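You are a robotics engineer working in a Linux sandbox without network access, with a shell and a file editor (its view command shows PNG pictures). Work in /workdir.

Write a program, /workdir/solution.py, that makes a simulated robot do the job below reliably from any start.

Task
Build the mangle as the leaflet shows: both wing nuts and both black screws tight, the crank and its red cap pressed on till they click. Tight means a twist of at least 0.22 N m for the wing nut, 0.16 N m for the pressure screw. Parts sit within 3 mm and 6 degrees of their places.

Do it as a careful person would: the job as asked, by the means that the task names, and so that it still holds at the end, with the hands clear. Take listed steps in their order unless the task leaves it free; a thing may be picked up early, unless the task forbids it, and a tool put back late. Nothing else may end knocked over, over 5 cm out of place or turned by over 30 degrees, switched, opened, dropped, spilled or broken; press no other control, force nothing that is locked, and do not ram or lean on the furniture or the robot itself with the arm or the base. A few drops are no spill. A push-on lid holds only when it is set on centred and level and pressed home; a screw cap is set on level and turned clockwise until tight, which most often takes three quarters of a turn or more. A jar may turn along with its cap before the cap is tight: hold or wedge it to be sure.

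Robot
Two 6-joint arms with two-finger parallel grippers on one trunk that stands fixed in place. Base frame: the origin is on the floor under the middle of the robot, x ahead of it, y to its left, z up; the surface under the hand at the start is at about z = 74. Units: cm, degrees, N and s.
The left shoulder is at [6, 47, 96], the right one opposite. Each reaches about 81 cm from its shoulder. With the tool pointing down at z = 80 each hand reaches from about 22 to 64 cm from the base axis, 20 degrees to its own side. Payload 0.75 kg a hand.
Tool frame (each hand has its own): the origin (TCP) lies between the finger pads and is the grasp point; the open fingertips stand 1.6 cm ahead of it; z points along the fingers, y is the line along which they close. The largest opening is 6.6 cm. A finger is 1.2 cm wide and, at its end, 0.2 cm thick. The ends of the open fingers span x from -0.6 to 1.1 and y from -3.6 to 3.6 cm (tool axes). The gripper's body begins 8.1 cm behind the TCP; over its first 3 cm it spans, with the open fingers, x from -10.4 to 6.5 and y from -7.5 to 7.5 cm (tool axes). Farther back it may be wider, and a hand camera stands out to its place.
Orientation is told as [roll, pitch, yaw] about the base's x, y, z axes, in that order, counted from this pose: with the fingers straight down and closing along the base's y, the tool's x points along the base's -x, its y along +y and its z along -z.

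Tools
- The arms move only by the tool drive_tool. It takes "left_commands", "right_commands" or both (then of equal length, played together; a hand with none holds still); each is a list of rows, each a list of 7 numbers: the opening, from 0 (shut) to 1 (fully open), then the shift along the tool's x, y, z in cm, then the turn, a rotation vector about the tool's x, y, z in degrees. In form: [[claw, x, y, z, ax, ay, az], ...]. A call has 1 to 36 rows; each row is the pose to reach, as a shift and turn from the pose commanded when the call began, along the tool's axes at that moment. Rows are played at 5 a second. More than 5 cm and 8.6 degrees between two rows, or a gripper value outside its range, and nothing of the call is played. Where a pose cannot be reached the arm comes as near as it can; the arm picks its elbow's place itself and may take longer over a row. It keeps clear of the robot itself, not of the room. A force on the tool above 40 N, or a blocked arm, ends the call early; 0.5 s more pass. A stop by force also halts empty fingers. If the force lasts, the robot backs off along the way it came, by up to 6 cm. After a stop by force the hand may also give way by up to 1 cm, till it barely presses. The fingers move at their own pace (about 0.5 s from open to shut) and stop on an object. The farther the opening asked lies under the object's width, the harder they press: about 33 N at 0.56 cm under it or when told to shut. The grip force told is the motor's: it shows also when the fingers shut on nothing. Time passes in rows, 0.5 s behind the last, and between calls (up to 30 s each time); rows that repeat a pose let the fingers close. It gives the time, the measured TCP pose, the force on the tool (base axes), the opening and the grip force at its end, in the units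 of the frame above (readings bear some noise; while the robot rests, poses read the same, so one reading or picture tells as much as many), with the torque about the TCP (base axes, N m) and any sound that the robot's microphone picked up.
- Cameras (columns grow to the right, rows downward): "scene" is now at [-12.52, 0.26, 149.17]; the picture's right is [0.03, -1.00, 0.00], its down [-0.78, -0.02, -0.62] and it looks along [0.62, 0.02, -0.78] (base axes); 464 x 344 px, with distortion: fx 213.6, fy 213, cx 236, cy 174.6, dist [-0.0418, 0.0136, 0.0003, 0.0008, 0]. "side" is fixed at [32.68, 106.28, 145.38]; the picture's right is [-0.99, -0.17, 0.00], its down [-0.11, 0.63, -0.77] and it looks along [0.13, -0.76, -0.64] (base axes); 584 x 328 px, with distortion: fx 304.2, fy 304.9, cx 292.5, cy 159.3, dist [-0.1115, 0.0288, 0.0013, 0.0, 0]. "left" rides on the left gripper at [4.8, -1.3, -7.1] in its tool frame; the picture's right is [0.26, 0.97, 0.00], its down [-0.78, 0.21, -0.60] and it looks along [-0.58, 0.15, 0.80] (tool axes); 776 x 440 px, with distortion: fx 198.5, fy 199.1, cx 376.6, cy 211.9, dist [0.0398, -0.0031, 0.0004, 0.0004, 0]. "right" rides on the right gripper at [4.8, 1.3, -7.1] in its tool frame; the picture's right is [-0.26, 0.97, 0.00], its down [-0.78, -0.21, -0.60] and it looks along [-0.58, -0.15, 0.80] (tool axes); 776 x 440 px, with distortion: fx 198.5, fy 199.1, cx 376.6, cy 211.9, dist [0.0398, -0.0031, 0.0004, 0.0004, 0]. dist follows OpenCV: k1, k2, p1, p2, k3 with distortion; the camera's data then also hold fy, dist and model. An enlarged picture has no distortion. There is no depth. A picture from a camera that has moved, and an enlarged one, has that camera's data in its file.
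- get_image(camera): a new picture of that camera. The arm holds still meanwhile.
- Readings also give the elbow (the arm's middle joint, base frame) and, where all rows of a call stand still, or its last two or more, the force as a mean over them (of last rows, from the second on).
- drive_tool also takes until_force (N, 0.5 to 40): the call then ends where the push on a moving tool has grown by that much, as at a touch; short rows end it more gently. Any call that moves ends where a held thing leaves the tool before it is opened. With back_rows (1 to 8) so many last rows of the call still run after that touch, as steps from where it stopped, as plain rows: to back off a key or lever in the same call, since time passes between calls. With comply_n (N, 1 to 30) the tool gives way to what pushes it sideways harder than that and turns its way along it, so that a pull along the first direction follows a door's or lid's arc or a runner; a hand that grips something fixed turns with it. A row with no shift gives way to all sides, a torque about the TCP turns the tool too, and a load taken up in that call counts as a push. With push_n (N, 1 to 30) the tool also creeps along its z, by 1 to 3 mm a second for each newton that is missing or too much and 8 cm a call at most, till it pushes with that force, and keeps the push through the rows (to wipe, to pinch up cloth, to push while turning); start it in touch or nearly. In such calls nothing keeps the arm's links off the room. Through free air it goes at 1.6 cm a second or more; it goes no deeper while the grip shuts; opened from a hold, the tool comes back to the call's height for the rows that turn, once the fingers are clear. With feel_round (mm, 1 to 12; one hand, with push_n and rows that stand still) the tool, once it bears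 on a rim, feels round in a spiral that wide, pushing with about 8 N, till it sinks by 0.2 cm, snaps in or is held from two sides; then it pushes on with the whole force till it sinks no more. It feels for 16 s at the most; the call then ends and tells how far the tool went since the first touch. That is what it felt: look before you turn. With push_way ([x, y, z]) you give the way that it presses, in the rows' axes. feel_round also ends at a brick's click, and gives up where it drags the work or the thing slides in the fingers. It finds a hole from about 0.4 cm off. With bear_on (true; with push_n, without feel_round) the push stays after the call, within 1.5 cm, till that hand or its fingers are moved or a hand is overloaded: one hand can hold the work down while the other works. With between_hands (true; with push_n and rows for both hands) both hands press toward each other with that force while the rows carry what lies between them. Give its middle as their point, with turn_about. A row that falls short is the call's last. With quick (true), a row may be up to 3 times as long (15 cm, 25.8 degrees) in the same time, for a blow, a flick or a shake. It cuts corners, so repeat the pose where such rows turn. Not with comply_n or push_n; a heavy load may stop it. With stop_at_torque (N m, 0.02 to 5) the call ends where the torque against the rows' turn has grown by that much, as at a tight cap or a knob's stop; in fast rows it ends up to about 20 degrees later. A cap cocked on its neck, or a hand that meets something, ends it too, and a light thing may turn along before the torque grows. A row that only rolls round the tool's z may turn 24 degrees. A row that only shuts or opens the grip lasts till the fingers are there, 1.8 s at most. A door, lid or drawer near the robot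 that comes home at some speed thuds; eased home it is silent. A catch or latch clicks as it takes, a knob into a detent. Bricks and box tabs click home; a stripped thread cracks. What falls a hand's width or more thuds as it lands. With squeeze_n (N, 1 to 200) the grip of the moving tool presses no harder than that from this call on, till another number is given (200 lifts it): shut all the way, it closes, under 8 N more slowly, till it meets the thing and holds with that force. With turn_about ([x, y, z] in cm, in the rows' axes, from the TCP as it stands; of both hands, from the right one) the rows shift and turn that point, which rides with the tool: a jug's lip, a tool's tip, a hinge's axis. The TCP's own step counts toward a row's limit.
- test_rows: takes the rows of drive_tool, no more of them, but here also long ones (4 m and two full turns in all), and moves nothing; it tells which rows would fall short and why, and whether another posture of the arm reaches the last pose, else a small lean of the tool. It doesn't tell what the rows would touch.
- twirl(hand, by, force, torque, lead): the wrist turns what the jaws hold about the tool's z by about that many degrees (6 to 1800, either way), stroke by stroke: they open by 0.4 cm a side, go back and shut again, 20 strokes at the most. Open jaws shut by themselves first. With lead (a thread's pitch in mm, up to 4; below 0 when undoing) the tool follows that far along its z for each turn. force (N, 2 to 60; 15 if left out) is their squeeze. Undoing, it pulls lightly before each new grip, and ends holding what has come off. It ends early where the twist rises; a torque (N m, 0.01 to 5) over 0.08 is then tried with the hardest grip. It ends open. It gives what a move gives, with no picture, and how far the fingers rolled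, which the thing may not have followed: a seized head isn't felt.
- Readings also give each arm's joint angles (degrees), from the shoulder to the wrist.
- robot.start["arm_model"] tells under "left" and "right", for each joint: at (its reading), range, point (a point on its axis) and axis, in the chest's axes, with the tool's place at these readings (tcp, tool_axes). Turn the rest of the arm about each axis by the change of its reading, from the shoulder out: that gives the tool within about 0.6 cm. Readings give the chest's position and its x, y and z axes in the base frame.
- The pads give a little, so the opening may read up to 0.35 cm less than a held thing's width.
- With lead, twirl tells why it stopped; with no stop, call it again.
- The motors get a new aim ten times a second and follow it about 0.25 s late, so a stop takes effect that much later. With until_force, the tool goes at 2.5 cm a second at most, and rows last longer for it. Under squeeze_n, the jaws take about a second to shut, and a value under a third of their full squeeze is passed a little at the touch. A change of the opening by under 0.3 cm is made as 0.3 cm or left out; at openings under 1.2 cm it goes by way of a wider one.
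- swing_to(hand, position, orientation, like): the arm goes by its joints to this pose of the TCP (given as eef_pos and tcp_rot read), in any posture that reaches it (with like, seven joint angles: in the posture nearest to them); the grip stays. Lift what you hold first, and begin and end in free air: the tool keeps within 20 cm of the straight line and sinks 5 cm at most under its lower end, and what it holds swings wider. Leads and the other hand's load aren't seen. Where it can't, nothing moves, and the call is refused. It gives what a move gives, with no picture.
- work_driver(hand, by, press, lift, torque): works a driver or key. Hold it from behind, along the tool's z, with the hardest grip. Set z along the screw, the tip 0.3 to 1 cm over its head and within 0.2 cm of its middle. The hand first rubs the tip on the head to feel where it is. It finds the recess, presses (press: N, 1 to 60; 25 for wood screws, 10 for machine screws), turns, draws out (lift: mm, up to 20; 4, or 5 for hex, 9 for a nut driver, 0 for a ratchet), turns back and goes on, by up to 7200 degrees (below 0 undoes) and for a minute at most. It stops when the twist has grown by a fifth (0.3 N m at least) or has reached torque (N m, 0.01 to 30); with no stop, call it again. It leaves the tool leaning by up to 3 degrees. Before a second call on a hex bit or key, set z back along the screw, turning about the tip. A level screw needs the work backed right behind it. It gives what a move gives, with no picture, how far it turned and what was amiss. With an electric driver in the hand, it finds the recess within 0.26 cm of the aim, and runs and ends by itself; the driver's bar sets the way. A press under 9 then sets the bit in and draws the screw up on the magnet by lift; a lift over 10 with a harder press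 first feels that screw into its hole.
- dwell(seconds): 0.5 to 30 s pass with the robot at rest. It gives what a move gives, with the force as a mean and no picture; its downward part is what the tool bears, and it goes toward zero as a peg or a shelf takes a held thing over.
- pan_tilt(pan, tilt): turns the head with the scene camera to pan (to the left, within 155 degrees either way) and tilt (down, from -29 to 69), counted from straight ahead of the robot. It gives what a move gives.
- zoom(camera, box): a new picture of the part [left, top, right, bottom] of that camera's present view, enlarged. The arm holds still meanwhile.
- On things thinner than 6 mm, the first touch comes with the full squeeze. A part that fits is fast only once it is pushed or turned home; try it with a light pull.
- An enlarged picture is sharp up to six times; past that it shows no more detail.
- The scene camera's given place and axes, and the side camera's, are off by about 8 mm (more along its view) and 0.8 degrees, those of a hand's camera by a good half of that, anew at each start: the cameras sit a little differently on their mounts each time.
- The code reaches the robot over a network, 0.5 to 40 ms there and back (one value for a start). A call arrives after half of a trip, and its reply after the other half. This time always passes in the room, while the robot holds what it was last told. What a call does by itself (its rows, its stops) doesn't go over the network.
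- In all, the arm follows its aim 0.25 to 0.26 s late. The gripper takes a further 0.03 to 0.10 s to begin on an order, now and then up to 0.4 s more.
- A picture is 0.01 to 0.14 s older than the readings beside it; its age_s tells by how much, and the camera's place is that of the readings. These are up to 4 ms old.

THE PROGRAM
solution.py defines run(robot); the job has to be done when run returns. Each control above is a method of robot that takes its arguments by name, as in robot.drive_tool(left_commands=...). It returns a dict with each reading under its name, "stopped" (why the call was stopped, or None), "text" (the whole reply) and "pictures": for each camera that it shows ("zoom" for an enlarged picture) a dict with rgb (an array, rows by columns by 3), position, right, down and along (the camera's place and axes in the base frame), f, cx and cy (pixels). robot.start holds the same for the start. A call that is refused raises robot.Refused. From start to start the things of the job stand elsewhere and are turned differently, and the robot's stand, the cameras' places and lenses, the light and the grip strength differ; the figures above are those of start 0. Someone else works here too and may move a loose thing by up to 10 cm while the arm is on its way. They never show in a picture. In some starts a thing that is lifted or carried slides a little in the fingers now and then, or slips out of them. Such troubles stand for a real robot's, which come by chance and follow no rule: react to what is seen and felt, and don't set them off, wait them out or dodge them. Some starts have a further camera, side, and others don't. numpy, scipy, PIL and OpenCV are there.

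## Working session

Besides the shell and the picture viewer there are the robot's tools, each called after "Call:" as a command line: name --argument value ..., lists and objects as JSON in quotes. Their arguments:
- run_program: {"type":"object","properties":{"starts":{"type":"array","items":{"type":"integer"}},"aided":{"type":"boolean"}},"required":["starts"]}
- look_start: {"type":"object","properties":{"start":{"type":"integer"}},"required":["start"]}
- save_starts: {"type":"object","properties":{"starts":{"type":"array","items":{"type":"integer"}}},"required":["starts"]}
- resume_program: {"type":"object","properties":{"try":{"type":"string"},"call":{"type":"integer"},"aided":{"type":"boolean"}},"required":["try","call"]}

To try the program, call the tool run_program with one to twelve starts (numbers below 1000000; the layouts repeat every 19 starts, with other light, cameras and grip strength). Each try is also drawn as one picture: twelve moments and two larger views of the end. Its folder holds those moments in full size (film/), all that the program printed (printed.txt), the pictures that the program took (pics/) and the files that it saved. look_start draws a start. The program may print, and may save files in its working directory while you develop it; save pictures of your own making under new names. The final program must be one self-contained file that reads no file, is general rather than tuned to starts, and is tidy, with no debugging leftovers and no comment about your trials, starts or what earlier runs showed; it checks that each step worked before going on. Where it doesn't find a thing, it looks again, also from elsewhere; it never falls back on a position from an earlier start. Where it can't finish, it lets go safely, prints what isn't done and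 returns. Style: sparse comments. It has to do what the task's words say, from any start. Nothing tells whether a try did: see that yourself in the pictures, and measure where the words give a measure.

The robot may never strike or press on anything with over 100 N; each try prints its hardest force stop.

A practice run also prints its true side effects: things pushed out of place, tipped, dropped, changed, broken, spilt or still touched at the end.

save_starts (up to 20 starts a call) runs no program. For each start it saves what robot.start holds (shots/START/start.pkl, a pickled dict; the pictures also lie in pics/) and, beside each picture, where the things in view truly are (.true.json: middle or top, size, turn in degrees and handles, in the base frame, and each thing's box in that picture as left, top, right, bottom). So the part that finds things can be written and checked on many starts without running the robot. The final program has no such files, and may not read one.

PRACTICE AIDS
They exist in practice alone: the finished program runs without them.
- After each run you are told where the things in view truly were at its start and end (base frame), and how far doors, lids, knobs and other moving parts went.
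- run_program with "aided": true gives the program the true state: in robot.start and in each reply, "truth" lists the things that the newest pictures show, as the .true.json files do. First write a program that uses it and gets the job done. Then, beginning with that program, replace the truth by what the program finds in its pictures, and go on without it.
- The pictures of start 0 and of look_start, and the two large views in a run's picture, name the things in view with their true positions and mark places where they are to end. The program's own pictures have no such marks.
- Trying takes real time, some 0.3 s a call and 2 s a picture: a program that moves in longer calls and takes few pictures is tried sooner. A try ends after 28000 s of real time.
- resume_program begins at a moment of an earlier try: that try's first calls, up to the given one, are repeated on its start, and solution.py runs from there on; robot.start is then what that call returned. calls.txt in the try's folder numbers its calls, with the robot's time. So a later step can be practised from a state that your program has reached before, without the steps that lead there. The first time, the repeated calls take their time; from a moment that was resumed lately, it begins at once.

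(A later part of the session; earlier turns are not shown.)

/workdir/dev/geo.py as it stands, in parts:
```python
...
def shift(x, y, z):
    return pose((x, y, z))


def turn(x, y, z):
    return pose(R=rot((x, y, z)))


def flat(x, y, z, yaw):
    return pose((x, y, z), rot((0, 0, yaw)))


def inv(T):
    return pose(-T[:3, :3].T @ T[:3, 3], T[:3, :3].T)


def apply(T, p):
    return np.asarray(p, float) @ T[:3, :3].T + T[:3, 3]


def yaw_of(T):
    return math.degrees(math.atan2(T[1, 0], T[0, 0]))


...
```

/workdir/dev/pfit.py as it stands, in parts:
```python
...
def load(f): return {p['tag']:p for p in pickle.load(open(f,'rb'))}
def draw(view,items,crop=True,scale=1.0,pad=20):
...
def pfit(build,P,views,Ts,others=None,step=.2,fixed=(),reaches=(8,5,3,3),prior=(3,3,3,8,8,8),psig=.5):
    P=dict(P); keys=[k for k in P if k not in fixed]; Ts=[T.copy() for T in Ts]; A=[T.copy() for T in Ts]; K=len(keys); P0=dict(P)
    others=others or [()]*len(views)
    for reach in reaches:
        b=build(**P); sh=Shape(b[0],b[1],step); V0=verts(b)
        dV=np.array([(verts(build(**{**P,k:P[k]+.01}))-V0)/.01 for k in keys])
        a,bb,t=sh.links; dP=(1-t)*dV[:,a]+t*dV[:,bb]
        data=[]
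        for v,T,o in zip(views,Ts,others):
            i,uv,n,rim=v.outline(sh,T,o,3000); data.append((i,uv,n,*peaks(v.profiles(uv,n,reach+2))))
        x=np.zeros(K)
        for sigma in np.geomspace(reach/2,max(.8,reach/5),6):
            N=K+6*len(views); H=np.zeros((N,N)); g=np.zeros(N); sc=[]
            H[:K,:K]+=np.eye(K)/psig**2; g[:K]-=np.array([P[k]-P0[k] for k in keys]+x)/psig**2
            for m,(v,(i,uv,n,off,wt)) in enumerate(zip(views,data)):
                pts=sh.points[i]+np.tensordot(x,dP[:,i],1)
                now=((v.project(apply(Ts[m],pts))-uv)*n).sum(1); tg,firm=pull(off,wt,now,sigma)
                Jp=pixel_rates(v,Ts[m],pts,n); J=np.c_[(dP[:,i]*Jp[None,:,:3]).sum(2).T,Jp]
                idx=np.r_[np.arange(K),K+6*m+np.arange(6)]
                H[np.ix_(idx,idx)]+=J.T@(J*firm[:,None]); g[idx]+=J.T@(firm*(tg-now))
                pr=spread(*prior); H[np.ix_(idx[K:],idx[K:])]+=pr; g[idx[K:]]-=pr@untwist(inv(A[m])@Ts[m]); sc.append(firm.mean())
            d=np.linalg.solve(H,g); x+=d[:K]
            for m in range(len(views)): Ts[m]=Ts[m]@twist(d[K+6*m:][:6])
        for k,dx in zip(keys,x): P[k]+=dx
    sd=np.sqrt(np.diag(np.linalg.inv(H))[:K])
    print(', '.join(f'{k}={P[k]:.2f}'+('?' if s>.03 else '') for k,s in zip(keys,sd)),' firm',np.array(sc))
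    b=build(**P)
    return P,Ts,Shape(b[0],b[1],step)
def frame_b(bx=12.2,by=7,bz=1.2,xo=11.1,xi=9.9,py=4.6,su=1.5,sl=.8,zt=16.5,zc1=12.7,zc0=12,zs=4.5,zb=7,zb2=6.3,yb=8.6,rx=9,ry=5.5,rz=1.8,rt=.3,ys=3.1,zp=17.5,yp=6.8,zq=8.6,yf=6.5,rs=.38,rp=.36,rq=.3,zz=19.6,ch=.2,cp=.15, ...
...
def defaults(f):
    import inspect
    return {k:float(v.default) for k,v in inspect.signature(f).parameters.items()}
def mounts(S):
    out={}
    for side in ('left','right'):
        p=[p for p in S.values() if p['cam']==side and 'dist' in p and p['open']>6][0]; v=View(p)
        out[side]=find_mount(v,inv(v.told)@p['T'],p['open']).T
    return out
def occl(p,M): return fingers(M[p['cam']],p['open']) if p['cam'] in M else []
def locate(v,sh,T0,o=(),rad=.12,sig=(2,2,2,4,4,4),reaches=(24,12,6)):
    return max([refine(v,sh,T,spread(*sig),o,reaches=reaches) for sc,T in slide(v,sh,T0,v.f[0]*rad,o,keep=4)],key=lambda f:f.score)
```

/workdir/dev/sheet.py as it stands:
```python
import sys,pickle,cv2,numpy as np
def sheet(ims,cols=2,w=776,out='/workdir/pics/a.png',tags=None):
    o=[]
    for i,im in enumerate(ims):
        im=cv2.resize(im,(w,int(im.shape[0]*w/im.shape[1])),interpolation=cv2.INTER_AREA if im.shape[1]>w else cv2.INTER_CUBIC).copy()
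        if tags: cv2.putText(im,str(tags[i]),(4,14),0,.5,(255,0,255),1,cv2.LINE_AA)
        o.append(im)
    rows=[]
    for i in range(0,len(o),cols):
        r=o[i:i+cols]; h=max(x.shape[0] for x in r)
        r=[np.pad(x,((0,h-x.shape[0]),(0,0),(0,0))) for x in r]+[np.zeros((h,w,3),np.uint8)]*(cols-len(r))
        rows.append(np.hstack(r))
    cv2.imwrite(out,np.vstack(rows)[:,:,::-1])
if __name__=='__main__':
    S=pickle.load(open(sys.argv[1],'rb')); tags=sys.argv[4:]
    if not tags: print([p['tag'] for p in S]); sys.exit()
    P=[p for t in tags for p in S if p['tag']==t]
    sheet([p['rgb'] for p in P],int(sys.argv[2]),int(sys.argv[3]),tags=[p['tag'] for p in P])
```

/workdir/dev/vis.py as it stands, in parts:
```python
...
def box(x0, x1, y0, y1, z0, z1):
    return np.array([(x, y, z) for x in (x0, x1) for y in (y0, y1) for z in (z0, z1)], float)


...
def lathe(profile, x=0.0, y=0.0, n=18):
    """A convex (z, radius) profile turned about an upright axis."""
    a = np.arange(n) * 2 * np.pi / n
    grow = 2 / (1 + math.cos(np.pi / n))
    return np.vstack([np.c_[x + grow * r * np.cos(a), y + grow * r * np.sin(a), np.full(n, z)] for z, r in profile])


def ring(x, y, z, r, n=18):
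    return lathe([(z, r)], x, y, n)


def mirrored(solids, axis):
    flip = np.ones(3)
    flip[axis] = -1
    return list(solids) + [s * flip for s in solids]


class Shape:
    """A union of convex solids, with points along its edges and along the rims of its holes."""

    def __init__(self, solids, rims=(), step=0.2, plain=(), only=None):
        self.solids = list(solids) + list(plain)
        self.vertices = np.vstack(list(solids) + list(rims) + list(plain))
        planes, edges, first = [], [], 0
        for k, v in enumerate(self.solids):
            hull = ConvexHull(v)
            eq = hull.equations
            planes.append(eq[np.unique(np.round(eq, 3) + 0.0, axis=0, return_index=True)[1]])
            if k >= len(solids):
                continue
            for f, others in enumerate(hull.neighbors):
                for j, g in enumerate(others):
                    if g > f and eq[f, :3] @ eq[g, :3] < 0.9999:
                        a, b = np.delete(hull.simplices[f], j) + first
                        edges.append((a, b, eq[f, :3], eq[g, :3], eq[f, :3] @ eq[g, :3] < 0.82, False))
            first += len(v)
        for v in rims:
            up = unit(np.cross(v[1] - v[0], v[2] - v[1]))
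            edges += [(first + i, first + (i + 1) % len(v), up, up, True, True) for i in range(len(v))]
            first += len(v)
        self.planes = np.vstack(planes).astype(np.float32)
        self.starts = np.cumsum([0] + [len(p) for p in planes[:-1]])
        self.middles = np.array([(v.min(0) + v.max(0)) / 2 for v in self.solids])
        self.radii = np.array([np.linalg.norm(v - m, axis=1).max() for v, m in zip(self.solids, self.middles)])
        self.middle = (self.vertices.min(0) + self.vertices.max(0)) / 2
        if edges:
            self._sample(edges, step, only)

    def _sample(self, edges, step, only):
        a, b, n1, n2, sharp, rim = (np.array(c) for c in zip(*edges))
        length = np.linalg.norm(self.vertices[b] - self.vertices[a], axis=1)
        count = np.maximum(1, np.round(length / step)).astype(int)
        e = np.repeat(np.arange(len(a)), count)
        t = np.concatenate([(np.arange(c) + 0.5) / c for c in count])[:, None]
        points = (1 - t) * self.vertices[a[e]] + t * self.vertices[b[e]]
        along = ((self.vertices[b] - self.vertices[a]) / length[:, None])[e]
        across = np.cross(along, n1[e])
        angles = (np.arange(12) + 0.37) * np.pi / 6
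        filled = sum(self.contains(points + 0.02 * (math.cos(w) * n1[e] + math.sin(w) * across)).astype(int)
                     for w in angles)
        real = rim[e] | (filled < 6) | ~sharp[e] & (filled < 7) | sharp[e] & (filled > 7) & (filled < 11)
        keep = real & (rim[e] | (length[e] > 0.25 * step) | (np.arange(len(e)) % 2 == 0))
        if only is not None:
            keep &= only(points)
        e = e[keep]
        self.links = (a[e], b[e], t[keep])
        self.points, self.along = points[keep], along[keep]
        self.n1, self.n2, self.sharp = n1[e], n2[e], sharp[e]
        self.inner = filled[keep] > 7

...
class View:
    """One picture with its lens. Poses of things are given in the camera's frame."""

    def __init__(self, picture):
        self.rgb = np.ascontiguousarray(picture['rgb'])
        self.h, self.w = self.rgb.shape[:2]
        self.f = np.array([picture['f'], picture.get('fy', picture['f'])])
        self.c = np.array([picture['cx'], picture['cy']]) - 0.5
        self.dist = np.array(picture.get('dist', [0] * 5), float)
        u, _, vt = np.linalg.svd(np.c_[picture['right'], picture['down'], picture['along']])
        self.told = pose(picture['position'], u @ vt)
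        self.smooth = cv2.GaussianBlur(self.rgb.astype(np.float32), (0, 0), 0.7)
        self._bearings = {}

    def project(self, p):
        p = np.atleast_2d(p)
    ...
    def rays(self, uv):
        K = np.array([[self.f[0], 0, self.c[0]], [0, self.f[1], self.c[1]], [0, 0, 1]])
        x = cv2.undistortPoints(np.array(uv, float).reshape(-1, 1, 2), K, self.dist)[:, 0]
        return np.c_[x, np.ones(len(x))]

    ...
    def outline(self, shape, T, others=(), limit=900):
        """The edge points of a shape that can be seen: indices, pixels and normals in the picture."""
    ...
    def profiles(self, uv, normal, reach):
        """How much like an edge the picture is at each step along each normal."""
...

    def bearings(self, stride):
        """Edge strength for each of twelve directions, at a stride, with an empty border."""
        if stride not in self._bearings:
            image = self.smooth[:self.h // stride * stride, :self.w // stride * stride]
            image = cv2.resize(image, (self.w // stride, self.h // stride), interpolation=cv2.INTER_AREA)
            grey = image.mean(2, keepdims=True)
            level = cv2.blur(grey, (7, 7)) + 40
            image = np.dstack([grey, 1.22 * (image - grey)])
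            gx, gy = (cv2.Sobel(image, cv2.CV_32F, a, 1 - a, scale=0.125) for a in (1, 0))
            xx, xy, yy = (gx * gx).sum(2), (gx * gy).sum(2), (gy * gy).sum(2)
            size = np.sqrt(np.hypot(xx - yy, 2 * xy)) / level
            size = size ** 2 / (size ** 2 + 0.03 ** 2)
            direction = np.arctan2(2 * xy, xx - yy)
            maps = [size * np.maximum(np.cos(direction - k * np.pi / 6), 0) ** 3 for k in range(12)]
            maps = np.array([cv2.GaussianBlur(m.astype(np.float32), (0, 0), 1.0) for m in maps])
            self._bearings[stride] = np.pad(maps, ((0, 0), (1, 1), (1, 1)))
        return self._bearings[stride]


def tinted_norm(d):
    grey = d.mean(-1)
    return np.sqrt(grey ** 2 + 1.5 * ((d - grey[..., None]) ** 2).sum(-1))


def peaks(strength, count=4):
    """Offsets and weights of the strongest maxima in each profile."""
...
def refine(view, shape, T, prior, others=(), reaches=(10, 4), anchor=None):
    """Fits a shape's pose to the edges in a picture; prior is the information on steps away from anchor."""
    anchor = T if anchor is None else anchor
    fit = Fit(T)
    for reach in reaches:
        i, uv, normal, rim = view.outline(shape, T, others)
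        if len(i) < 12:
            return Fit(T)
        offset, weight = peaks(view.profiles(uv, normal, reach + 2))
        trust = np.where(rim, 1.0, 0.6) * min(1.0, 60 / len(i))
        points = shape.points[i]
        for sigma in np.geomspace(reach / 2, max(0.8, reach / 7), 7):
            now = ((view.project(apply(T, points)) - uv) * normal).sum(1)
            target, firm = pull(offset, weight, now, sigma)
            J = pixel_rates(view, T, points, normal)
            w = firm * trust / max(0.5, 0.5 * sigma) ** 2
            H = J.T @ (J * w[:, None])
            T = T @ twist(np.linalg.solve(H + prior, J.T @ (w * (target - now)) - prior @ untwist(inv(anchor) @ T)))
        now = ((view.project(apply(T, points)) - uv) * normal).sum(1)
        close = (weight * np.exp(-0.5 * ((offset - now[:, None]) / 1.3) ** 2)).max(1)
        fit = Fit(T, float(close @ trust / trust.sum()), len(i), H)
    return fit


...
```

View /workdir/pics/a.png

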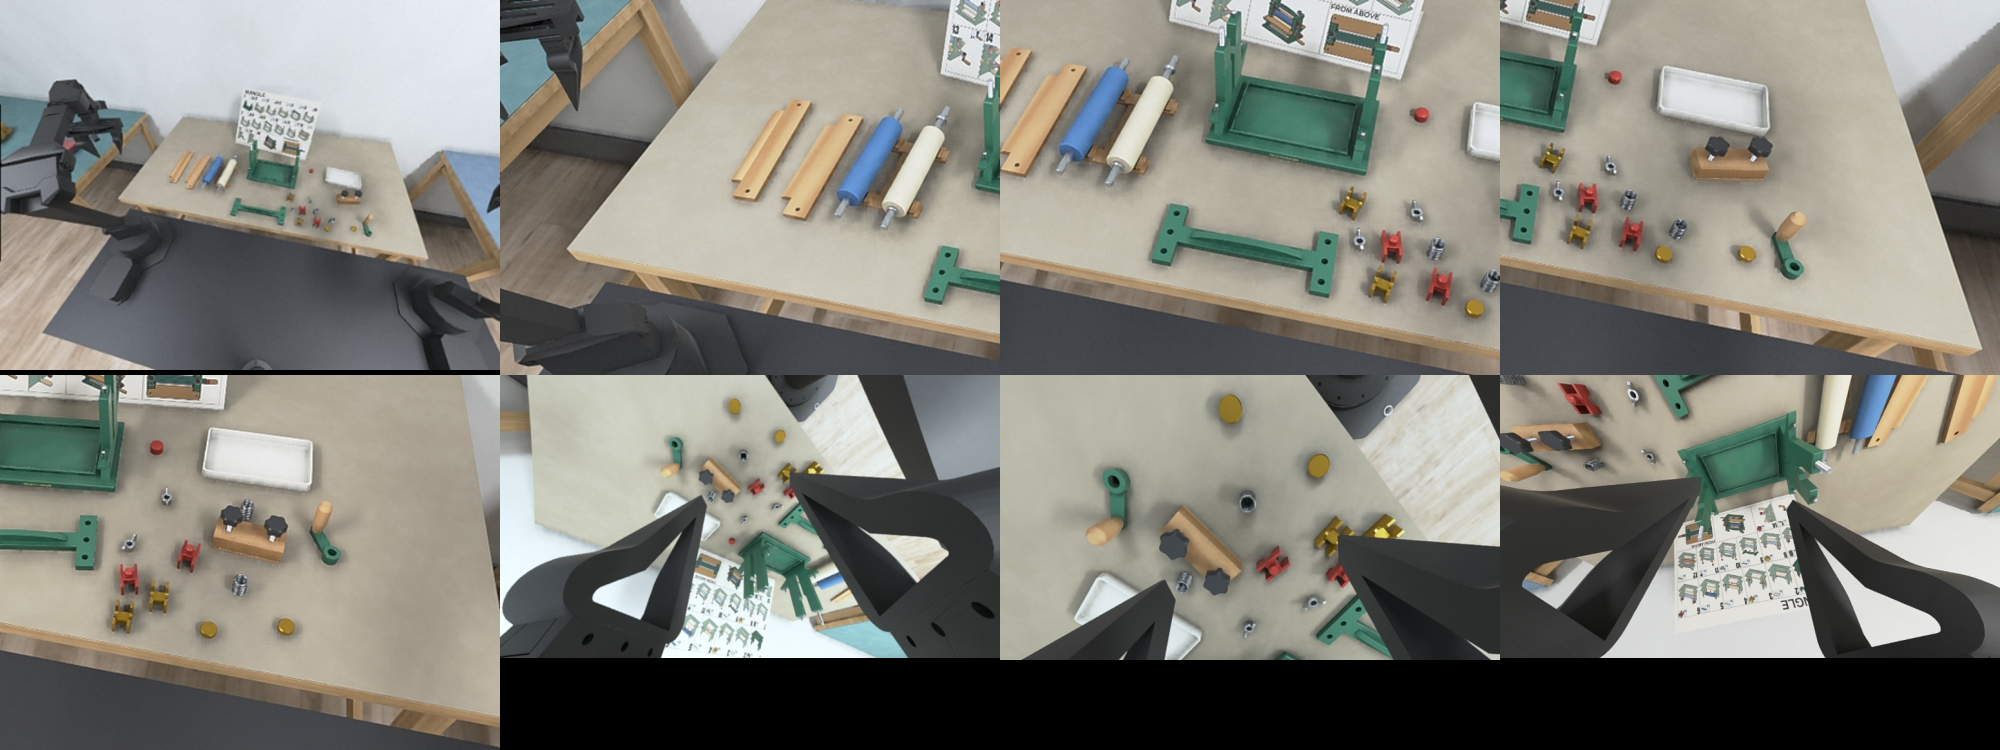

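```bash
cd /workdir/dev && python3 - <<'EOF'
s=open('vis.py').read()
s=s.replace('''    def __init__(self, solids, rims=(), step=0.2, plain=(), only=None):
        self.solids = list(solids) + list(plain)
''','''    def __init__(self, solids, rims=(), step=0.2, plain=(), only=None, colours=None, creases=True):
        self.solids = list(solids) + list(plain)
        self.colours = colours if isinstance(colours, list) else [colours] * len(self.solids)
''')
s=s.replace('''edges.append((a, b, eq[f, :3], eq[g, :3], eq[f, :3] @ eq[g, :3] < 0.82, False))''','''sharp = creases and eq[f, :3] @ eq[g, :3] < 0.82
                        edges.append((a, b, eq[f, :3], eq[g, :3], sharp, False, self.colours[k] or ''))''')
s=s.replace("up, up, True, True) for","up, up, True, True, '') for")
s=s.replace("a, b, n1, n2, sharp, rim = (","a, b, n1, n2, sharp, rim, colour = (")
s=s.replace("self.n1, self.n2, self.sharp = n1[e], n2[e], sharp[e]","self.n1, self.n2, self.sharp, self.colour = n1[e], n2[e], sharp[e], colour[e]")
s=s.replace('''    def __init__(self, picture):
''','''    def __init__(self, picture, tint=None):
''')
s=s.replace('''        self._bearings = {}

''','''        self._bearings, self._likes = {}, {}
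        logs = np.log(self.smooth + 8)
        self.chroma, self.light = logs[..., ::2] - logs[..., 1:2], logs.mean(2)
        if tint is not None:
            self.balance(tint)

    def balance(self, tint):
        """Takes the table's colour and brightness in this picture as the measure for all others."""
        chroma, light = self.chroma[::4, ::4], self.light[::4, ::4]
        table = (np.abs(chroma - tint).max(2) < 0.05) & (light > 4.5)
        enough = table.mean() > 0.04
        self.tint = np.median(chroma[table], axis=0) if enough else np.asarray(tint, np.float32)
        self.level = float(np.percentile(light[table], 60)) if enough else 5.3

    def like(self, colour):
        """For each pixel, from 0 to 1, how well it suits a colour."""
        if colour not in self._likes:
            r, b = np.moveaxis(self.chroma - self.tint, 2, 0)
            light = self.light - self.level
            if colour == 'green':
                m = ramp(-r, 0.14, 0.3) * ramp(-r - 2 * b, -0.05, 0.1)
            elif colour == 'red':
                m = ramp(r + np.minimum(b, 0), 0.2, 0.4)
            elif colour == 'brass':
                m = ramp(-b - 1.2 * r, 0.18, 0.35) * ramp(r, -0.25, -0.15) * ramp(-b, 0.25, 0.4)
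            elif colour == 'blue':
                m = ramp(b - r, 0.3, 0.5) * ramp(b, 0.1, 0.2)
            elif colour == 'wood':
                m = ramp(r - b, 0.11, 0.22) * ramp(r - 0.2 * b, 0.04, 0.09) * ramp(-b, 0.02, 0.08) \\
                    * (1 - self.like('brass')) * (1 - self.like('red'))
            elif colour == 'plain':
                m = 1 - np.max([self.like(c) for c in ('green', 'red', 'brass', 'blue', 'wood')], axis=0)
            elif colour == 'white':
                m = ramp(b - r, 0.05, 0.11) * ramp(light, -0.25, -0.05) * self.like('plain')
            elif colour == 'cream':
                m = ramp(light, 0.04, 0.12) * self.like('plain')
            elif colour == 'black':
                m = ramp(-light, 0.45, 0.75) * ramp(b - r, 0.0, 0.08) * self.like('plain')
            elif colour == 'steel':
                m = np.maximum(ramp(b - r, 0.06, 0.13), ramp(-light, 0.8, 1.2))
                m = m * cv2.erode(self.like('plain'), np.ones((3, 3)))
            else:
                m = ramp(-np.hypot(r, b), -0.11, -0.07) * ramp(-np.abs(light + 0.15), -0.5, -0.35)
            self._likes[colour] = m.astype(np.float32)
        return self._likes[colour]

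''')
s=s.replace('''    def bearings(self, stride):''','''    def suits(self, uv, normal, offset, colour, rim):
        """How well the colours on the two sides of each edge agree with the shape."""
        factor = np.ones(offset.shape)
        for name in set(colour) - {'', 'cream'}:
            i = np.flatnonzero(colour == name)
            inner, outer = (cv2.remap(self.like(name), (uv[i, None] + (offset[i] + s)[..., None] * normal[i, None])
                                      .astype(np.float32), None, cv2.INTER_LINEAR) for s in (-2.2, 2.2))
            agree = np.where(rim[i, None], inner * (1 - 0.35 * outer), np.minimum(inner, outer))
            floor = 0.5 if name in ('steel', 'white', 'black') else 0.15
            factor[i] = floor + (1 - floor) * agree
        return factor

    def bearings(self, stride):''')
s=s.replace('''def tinted_norm(d):''','''def ramp(x, low, high):
    return np.clip((x - low) / (high - low), 0, 1)


def tinted_norm(d):''')
s=s.replace('''        trust = np.where(rim, 1.0, 0.6) * min''','''        weight = weight * view.suits(uv, normal, offset, shape.colour[i], rim)
        trust = np.where(rim, 1.0, 0.6) * min''')
s+='''

def paint(mask, pixels):
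    hull = cv2.convexHull(np.clip(pixels * 8, -1e6, 1e6).astype(np.int32))
    cv2.fillConvexPoly(mask, hull, 1.0, cv2.LINE_8, 3)


def covered(view, others):
    """The pixels that other shapes take up."""
    mask = np.zeros((view.h, view.w), np.float32)
    for shape, T in others:
        for solid in shape.solids:
            p = apply(T, solid)
            if (p[:, 2] > 0.3).any():
                paint(mask, view.project(p))
    return mask


class Plan:
    """A picture as seen straight down from the camera's place, to scale at one height."""

    def __init__(self, view, camera, middle, half, height, scale, others=()):
        self.view, self.eye, self.height, self.scale = view, camera[:3, 3], height, scale
        self.corner = np.asarray(middle[:2], float) - half
        self.size = np.maximum(np.round(2 * np.broadcast_to(half, 2) * scale).astype(int), 2)
        grid = np.mgrid[:self.size[1], :self.size[0]][::-1].reshape(2, -1).T / scale + self.corner
        p = apply(inv(camera), np.c_[grid, np.full(len(grid), height)])
        uv = view.project(p)
        uv[(p[:, 2] < 1) | (np.linalg.norm(p[:, :2], axis=1) > 2.4 * p[:, 2])] = -10
        self.uv = uv.reshape(self.size[1], self.size[0], 2).astype(np.float32)
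        self.known = self.warp(1 - cv2.dilate(covered(view, others), np.ones((5, 5))))

    def warp(self, image):
        return cv2.remap(image, self.uv, None, cv2.INTER_LINEAR)

    def pixels(self, p):
        drop = (self.eye[2] - self.height) / np.maximum(self.eye[2] - p[:, 2:], 0.5)
        return (self.eye[:2] + (p[:, :2] - self.eye[:2]) * drop - self.corner) * self.scale

    def match(self, shape, T, reach):
        """The best shift of a shape up to reach (cm), by how its colours fill its silhouette."""
        hulls = [self.pixels(apply(T, s)) for s in shape.solids]
        band, reach = max(2, round(0.5 * self.scale)), max(1, round(reach * self.scale))
        low = np.floor(np.vstack(hulls).min(0)).astype(int) - band
        size = np.ceil(np.vstack(hulls).max(0)).astype(int) + band + 1 - low
        masks = {c: np.zeros(size[::-1], np.float32) for c in shape.colours if c}
        for hull, colour in zip(hulls, shape.colours):
            if colour:
                paint(masks[colour], hull - low)
        whole = np.max(list(masks.values()), axis=0)
        score = 0
        for colour, mask in masks.items():
            edge = cv2.dilate(mask, np.ones((2 * band + 1,) * 2)) * (1 - whole)
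            kernel = (mask - 0.7 * edge * mask.sum() / max(edge.sum(), 1)) / sum(m.sum() for m in masks.values())
            score = score + cv2.matchTemplate(self.window(colour, low - reach, size + 2 * reach), kernel, cv2.TM_CCORR)
        _, best, _, at = cv2.minMaxLoc(score)
        return best, shift(*(np.array(at) - reach) / self.scale, 0) @ T

    def like(self, colour):
        if not hasattr(self, colour):
            setattr(self, colour, self.warp(self.view.like(colour)) * self.known + 0.3 * (1 - self.known))
        return getattr(self, colour)

    def window(self, colour, low, size):
        move = np.array([[1, 0, -low[0]], [0, 1, -low[1]]], np.float32)
        return cv2.warpAffine(self.like(colour), move, tuple(map(int, size)), flags=cv2.INTER_NEAREST, borderValue=0.3)
'''
open('vis.py','w').write(s)
p=open('pfit.py').read()
p=p.replace("i,uv,n,rim=v.outline(sh,T,o,3000); data.append((i,uv,n,*peaks(v.profiles(uv,n,reach+2))))","i,uv,n,rim=v.outline(sh,T,o,3000); off,wt=peaks(v.profiles(uv,n,reach+2)); data.append((i,uv,n,off,wt*v.suits(uv,n,off,sh.colour[i],rim)))")
p=p.replace("sh=Shape(b[0],b[1],step); V0","sh=mk(b,step); V0").replace("return P,Ts,Shape(b[0],b[1],step)","return P,Ts,mk(b,step)")
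p+='''
def mk(b,step): return Shape(b[0],b[1],step,**(b[2] if len(b)>2 else {}))
def table_tint(v,cam=None):
    cam=v.told if cam is None else cam
    uv=np.mgrid[0:v.w:4,0:v.h:4].reshape(2,-1).T; d=v.rays(uv)@cam[:3,:3].T; P=cam[:3,3]+d*((74-cam[2,3])/d[:,2:])
    ok=(d[:,2]<0)&(P[:,0]>27)&(P[:,0]<62)&(P[:,1]>-30)&(P[:,1]<70); c=v.chroma[uv[ok,1],uv[ok,0]]; l=v.light[uv[ok,1],uv[ok,0]]
    return np.median(c[l>np.median(l)],0)
'''
open('pfit.py','w').write(p)
EOF
cat > t9.py <<'EOF'
from pfit import *
ims=[]
COL=dict(green=(0,160,0),red=(255,0,0),brass=(255,200,0),blue=(0,80,255),wood=(200,110,40),cream=(255,255,160),steel=(0,255,255),white=(255,255,255),black=(160,0,200))
for n,tags in ((5,('t0','t2')),(9,('r0z','l1z')),(15,('t0','t2')),(17,('r0z','l1z')),(0,('r1z','l1z'))):
    S=load(f'/workdir/runs/013_start{n}/shots.pkl')
    for t in tags:
        v=View(S[t],table_tint(View(S['full' if t[0]=='t' else t[:2]])))
        o=np.full(v.rgb.shape,0.,np.float32)+v.like('table')[...,None]*70
        for c,k in COL.items(): m=v.like(c)[...,None]; o=o*(1-m)+m*k
        ims+=[v.rgb,o.astype(np.uint8)]
sheet(ims,4,480)
EOF
python3 t9.py
```

```text
(no output)
```

View /workdir/pics/a.png

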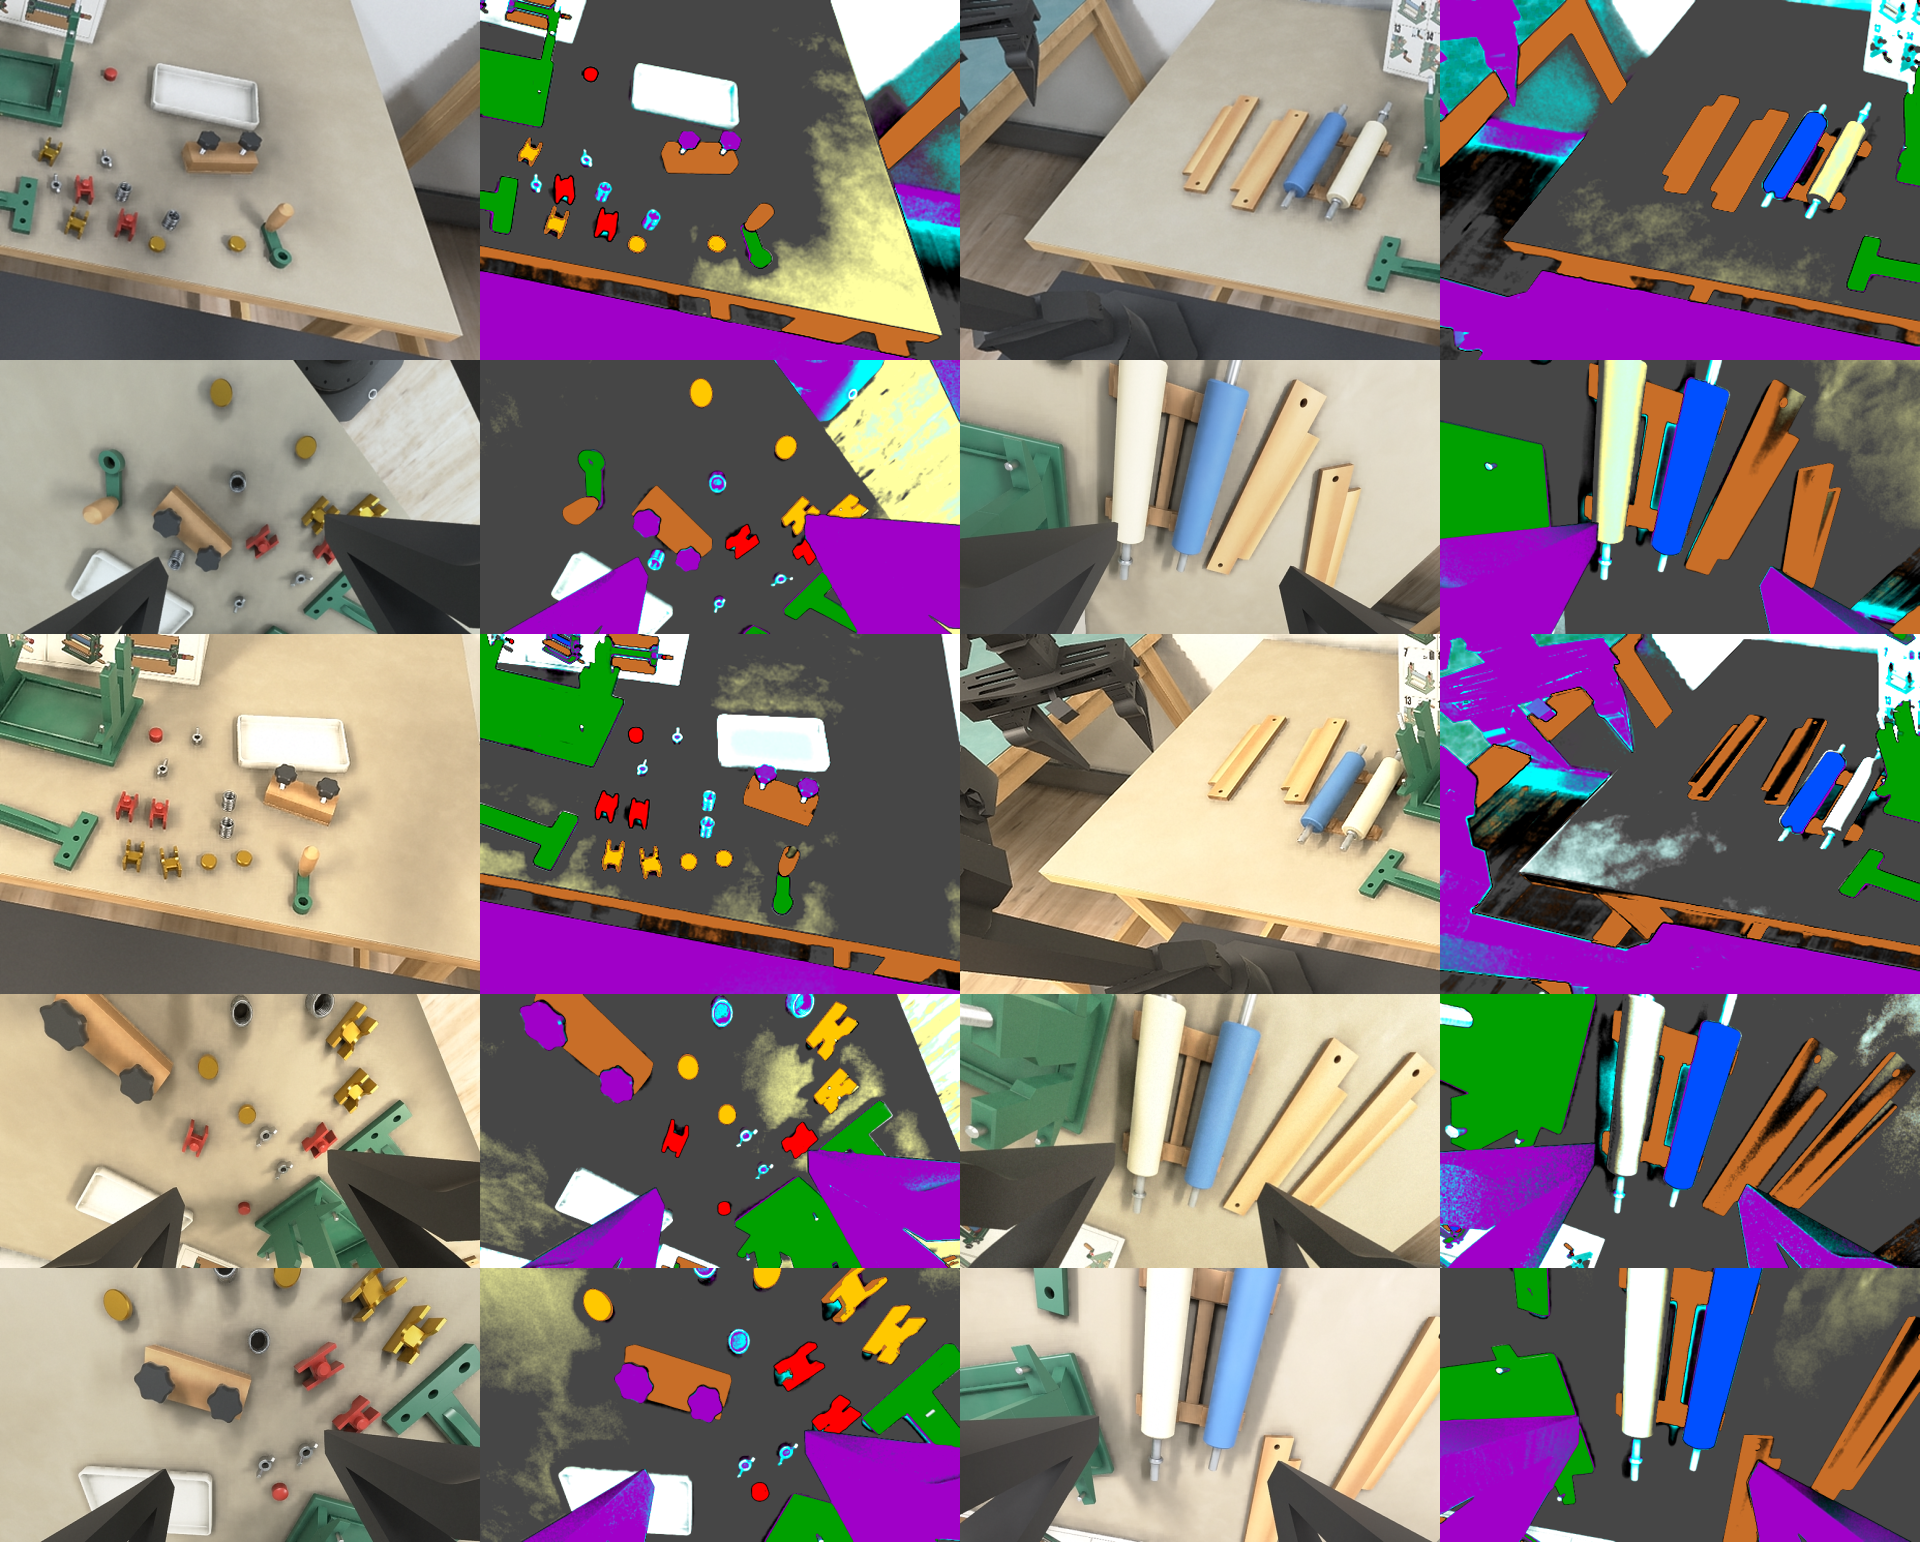

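```bash
cd /workdir/dev && python3 - <<'EOF'
s=open('vis.py').read()
s=s.replace('''                m = ramp(r - b, 0.11, 0.22) * ramp(r - 0.2 * b, 0.04, 0.09) * ramp(-b, 0.02, 0.08) \\
                    * (1 - self.like('brass')) * (1 - self.like('red'))''','''                r = r + 0.1 * ramp(self.smooth[..., 0], 225, 250)
                m = ramp(r - b, 0.11, 0.22) * ramp(r - 0.2 * b, 0.04, 0.09) * ramp(-b, 0.01, 0.06)
                m *= (1 - self.like('brass')) * (1 - self.like('red'))''')
open('vis.py','w').write(s)
EOF
cat > t12.py <<'EOF'
from pfit import *
S=load('/workdir/runs/008_start3/shots.pkl'); M=mounts(S)
TINT={'right':table_tint(View(S['pr1_full'])),'left':table_tint(View(S['pl3_full']))}
def knob(R,ri,z0,z1,c):
    out=[]
    for k in range(3):
        o=[(x,y,z) for z,d in((z0,0),(z1-c,0),(z1,c)) for s in(1,-1) for x,y in ((s*(R-d),0.12),(s*(R-d),-0.12),(s*(R-.13-d),.36),(s*(R-.13-d),-.36),(s*(ri-d)*.866,(ri-d)*.5),(s*(ri-d)*.866,-(ri-d)*.5))]
        out.append(apply(turn(0,0,60*k),np.array(o)))
    return out
def button_b(r=1.1,h=1.5,c=.1,z=.72,s=.62,sc=.2,st=.42):
    return [lathe([(z,r),(h-c,r),(h,r-c)],n=24),lathe([(0,st),(sc,s),(z,s)])],[],dict(colours='brass')
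def spring_b(r=.97,h=2.9,c=.12,z=0.01):
    return [lathe([(z,r-c),(z+c,r),(h-c,r),(h,r-c)],n=24)],[],dict(colours='steel',creases=False)
def screw_b(R=1.6,ri=1.36,z0=5.5,z1=6.8,c=.12,s=.38):
    return knob(R,ri,z0,z1,c)+[lathe([(3.4,s),(z0,s)],n=12)],[],dict(colours=['black']*3+['steel'])
def block_b(x=5,y=1.5,h=3,z0=5,s=.38,d=3):
    return [box(-x,x,-y,y,0,h)]+[lathe([(h,s),(z0,s)],k*d,0,12) for k in(1,-1)],[],dict(colours=['wood','steel','steel'])
def crank_b(r=1.15,h=1.5,ri=.62,L=4.8,w=.7,t=.6,r0=.6,r1=.9,z1=2.2,z2=5.2,z3=5.6,r3=.55,e=5.5):
    return [lathe([(0,r),(h,r)],n=24),box(0,e,-w,w,0,t),lathe([(t,r0),(z1,r1),(z2,r1),(z3,r3)],L,0,24)],[ring(0,0,h+.001,ri)],dict(colours=['green','green','wood'])
def cap_b(r=1.05,h=1.3,z1=.9,z2=1.15,r2=.98,r3=.8):
    return [lathe([(0,r),(z1,r),(z2,r2),(h,r3)],n=24)],[],dict(colours='red',creases=False)
def rrect(x,y,r,z):
    return np.array([(sx*(x-r)+r*math.cos(a),sy*(y-r)+r*math.sin(a),z) for k,(sx,sy) in enumerate(((1,1),(-1,1),(-1,-1),(1,-1))) for a in (k+np.arange(4)/3)*np.pi/2])
def pan_b(x=8.5,y=5,h=2,r=1.,t=.2,d=0.01):
    return [np.vstack([rrect(x-d,y-d,r,0),rrect(x,y,r,h)])],[rrect(x-t,y-t,r-t,h+.001)],dict(colours='white')
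def lying(prof,n=24): return lathe(prof,n=n)[:,[2,0,1]]
def blue_b(r=2,l=9,c=.15,s=.6,e=12.4):
    return [lying([(-l,r-c),(c-l,r),(l-c,r),(l,r-c)]),lying([(-e,s),(e,s)],16)],[],dict(colours=['blue','steel'])
def cream_b(r=2,l=9,c=.15,s=.6,e=12.4,e2=15.3,c0=12.2,c1=12.6,cr=.9):
    return [lying([(-l,r-c),(c-l,r),(l-c,r),(l,r-c)]),lying([(-e,s),(e2,s)],16),lying([(c0,cr),(c1,cr)],16)],[],dict(colours=['cream','steel','steel'])
def board_b(x=11.8,y0=1.8,y1=2.0,y2=4.0,xt=8.5,h=1,r=.4,hx=10.5,ht=1):
    return [box(-x,x,-y0,y1,0,h),np.vstack([box(-xt,xt,y1,y2,0,h)[[0,1,4,5]],box(-xt,xt,y1,y2,0,ht)[[2,3,6,7]]])],[ring(k*hx,0,h+.001,r,12) for k in(1,-1)],dict(colours='wood')
def bar_b(x=11.8,xi=9.2,y=4.6,h=1.2,w=1.4,rw=.45,rz=2.6,rx=7.5,r=.47,rm=.45,sy=3.1,z1=2.3,z2=1.6):
    rib=np.array([(a*k,b,c) for k in(1,-1) for b in(rw,-rw) for a,c in((rx,h),(rx*.85,z2),(rx*.5,z1),(rx*.12,rz))])
    return mirrored([box(xi,x,-y,y,0,h)],0)+[box(-xi,xi,-w,w,0,h),rib],[ring(k*10.5,j*sy,h+.001,r if j else rm,12) for k in(1,-1) for j in(-1,0,1)],dict(colours='green')
def show(name,build,T0,tags,fixed=(),step=.08,reaches=(12,8,5,3,3),P0={},sig=(2,2,2,3,3,3),yaws=(0,),reach=2.5,scale=8):
    P={**defaults(build),**P0}; sh=mk(build(**P),step); V=[];Ts=[];O=[]
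    for T,tt in zip(T0,tags):
        for t in tt.split():
            v=View(S[t],TINT[S[t]['cam']]); o=occl(S[t],M); C=inv(CAM[t]) if t in CAM else v.told
            pl=Plan(v,C,T[:3,3],18 if scale<8 else 10,T[2,3]+sh.middle[2],scale,o)
            sc,W=max((pl.match(sh,T@turn(0,0,a),reach) for a in yaws),key=lambda m:m[0]); sc,W=pl.match(sh,W,.6)
            f=locate(v,sh,inv(C)@W,o,.025,sig=sig); print(t,round(sc,2),round(f.score,2),np.round([*(C@f.T)[:3,3],yaw_of(C@f.T)],1),end='; ')
            V.append(v);Ts.append(f.T);O.append(o)
    print(); print(name,end=': '); P,Ts,sh=pfit(build,P,V,Ts,O,step,fixed,reaches,prior=sig)
    return [draw(v,[(sh,T,o)],'sq',2) for v,T,o in zip(V,Ts,O)],Ts
CAM=pickle.load(open('cam8.pkl','rb')); CAM.pop('pr3')
if __name__=='__main__':
    A=[]
    A+=show('button',button_b,[flat(24.4,-17.7,74,0),flat(30.3,-26.8,74,0)],['pr1 pr4','pr1'],('r',))[0]
    A+=show('spring',spring_b,[flat(29.4,-16.3,74,0),flat(33.9,-17.3,74,0)],['pr1 pr4','pr4'],('r','z'),reach=1.5)[0]
    A+=show('crank',crank_b,[flat(40.3,-18,74,22)],['pr2 pr3 pr4 pr5'],('h',),yaws=range(-20,21,5))[0]
    A+=show('cap',cap_b,[flat(55,-7.7,74,22)],['pr7 pr3 pr5'],('r',))[0]
    A+=show('block',block_b,[flat(41.5,-26,74,60)],['pr3 pr2'],('x','z0'),yaws=range(-20,21,5),reach=3)[0]
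    sheet(A,5,320)
EOF
python3 t12.py
```

```text
pr1 0.78 0.67 [ 24.9 -16.8  72.9   0.1]; pr4 0.37 0.37 [ 24.7 -18.4  74.4  -2.1]; pr1 0.76 0.48 [ 30.6 -27.   72.4  -0.4]; 
button: h=1.43?, c=0.00, z=0.68?, s=0.68, sc=0.18?, st=0.41?  firm [0.7  0.52 0.6 ]
pr1 0.66 0.52 [ 30.9 -15.1  70.5   0.9]; pr4 0.68 0.47 [ 29.2 -14.7  73.3   1.6]; pr4 0.65 0.54 [ 34.2 -15.2  72.9  -0.6]; 
spring: h=2.48?, c=0.13  firm [0.57 0.57 0.58]
pr2 0.75 0.37 [ 41.1 -16.7  74.5   2.9]; pr3 0.67 0.39 [ 35.7 -16.1  74.8   6.7]; pr4 0.76 0.4 [ 40.4 -18.3  74.5  11.5]; pr5 0.61 0.31 [ 40.7 -18.1  74.6  15.6]; 
crank: r=1.15, ri=0.61, L=4.53, w=0.76, t=0.86, r0=0.66, r1=1.00, z1=2.85, z2=5.92, z3=6.22, r3=0.83, e=4.82?  firm [0.54 0.57 0.6  0.43]
pr7 0.86 0.74 [56.7 -7.1 75.9 19.3]; pr3 0.89 0.94 [53.  -5.9 73.8 17.4]; pr5 0.71 0.61 [58.3 -2.4 72.3 20.5]; 
cap: h=1.51?, z1=1.19, z2=1.15?, r2=0.98?, r3=0.46?  firm [0.75 0.77 0.44]
pr3 0.57 0.46 [ 39.6 -24.7  72.7  66.1]; pr2 0.38 0.34 [ 40.7 -24.6  77.5  57.8]; 
block: y=1.91, h=2.99, s=0.38, d=3.09  firm [0.69 0.43]
```

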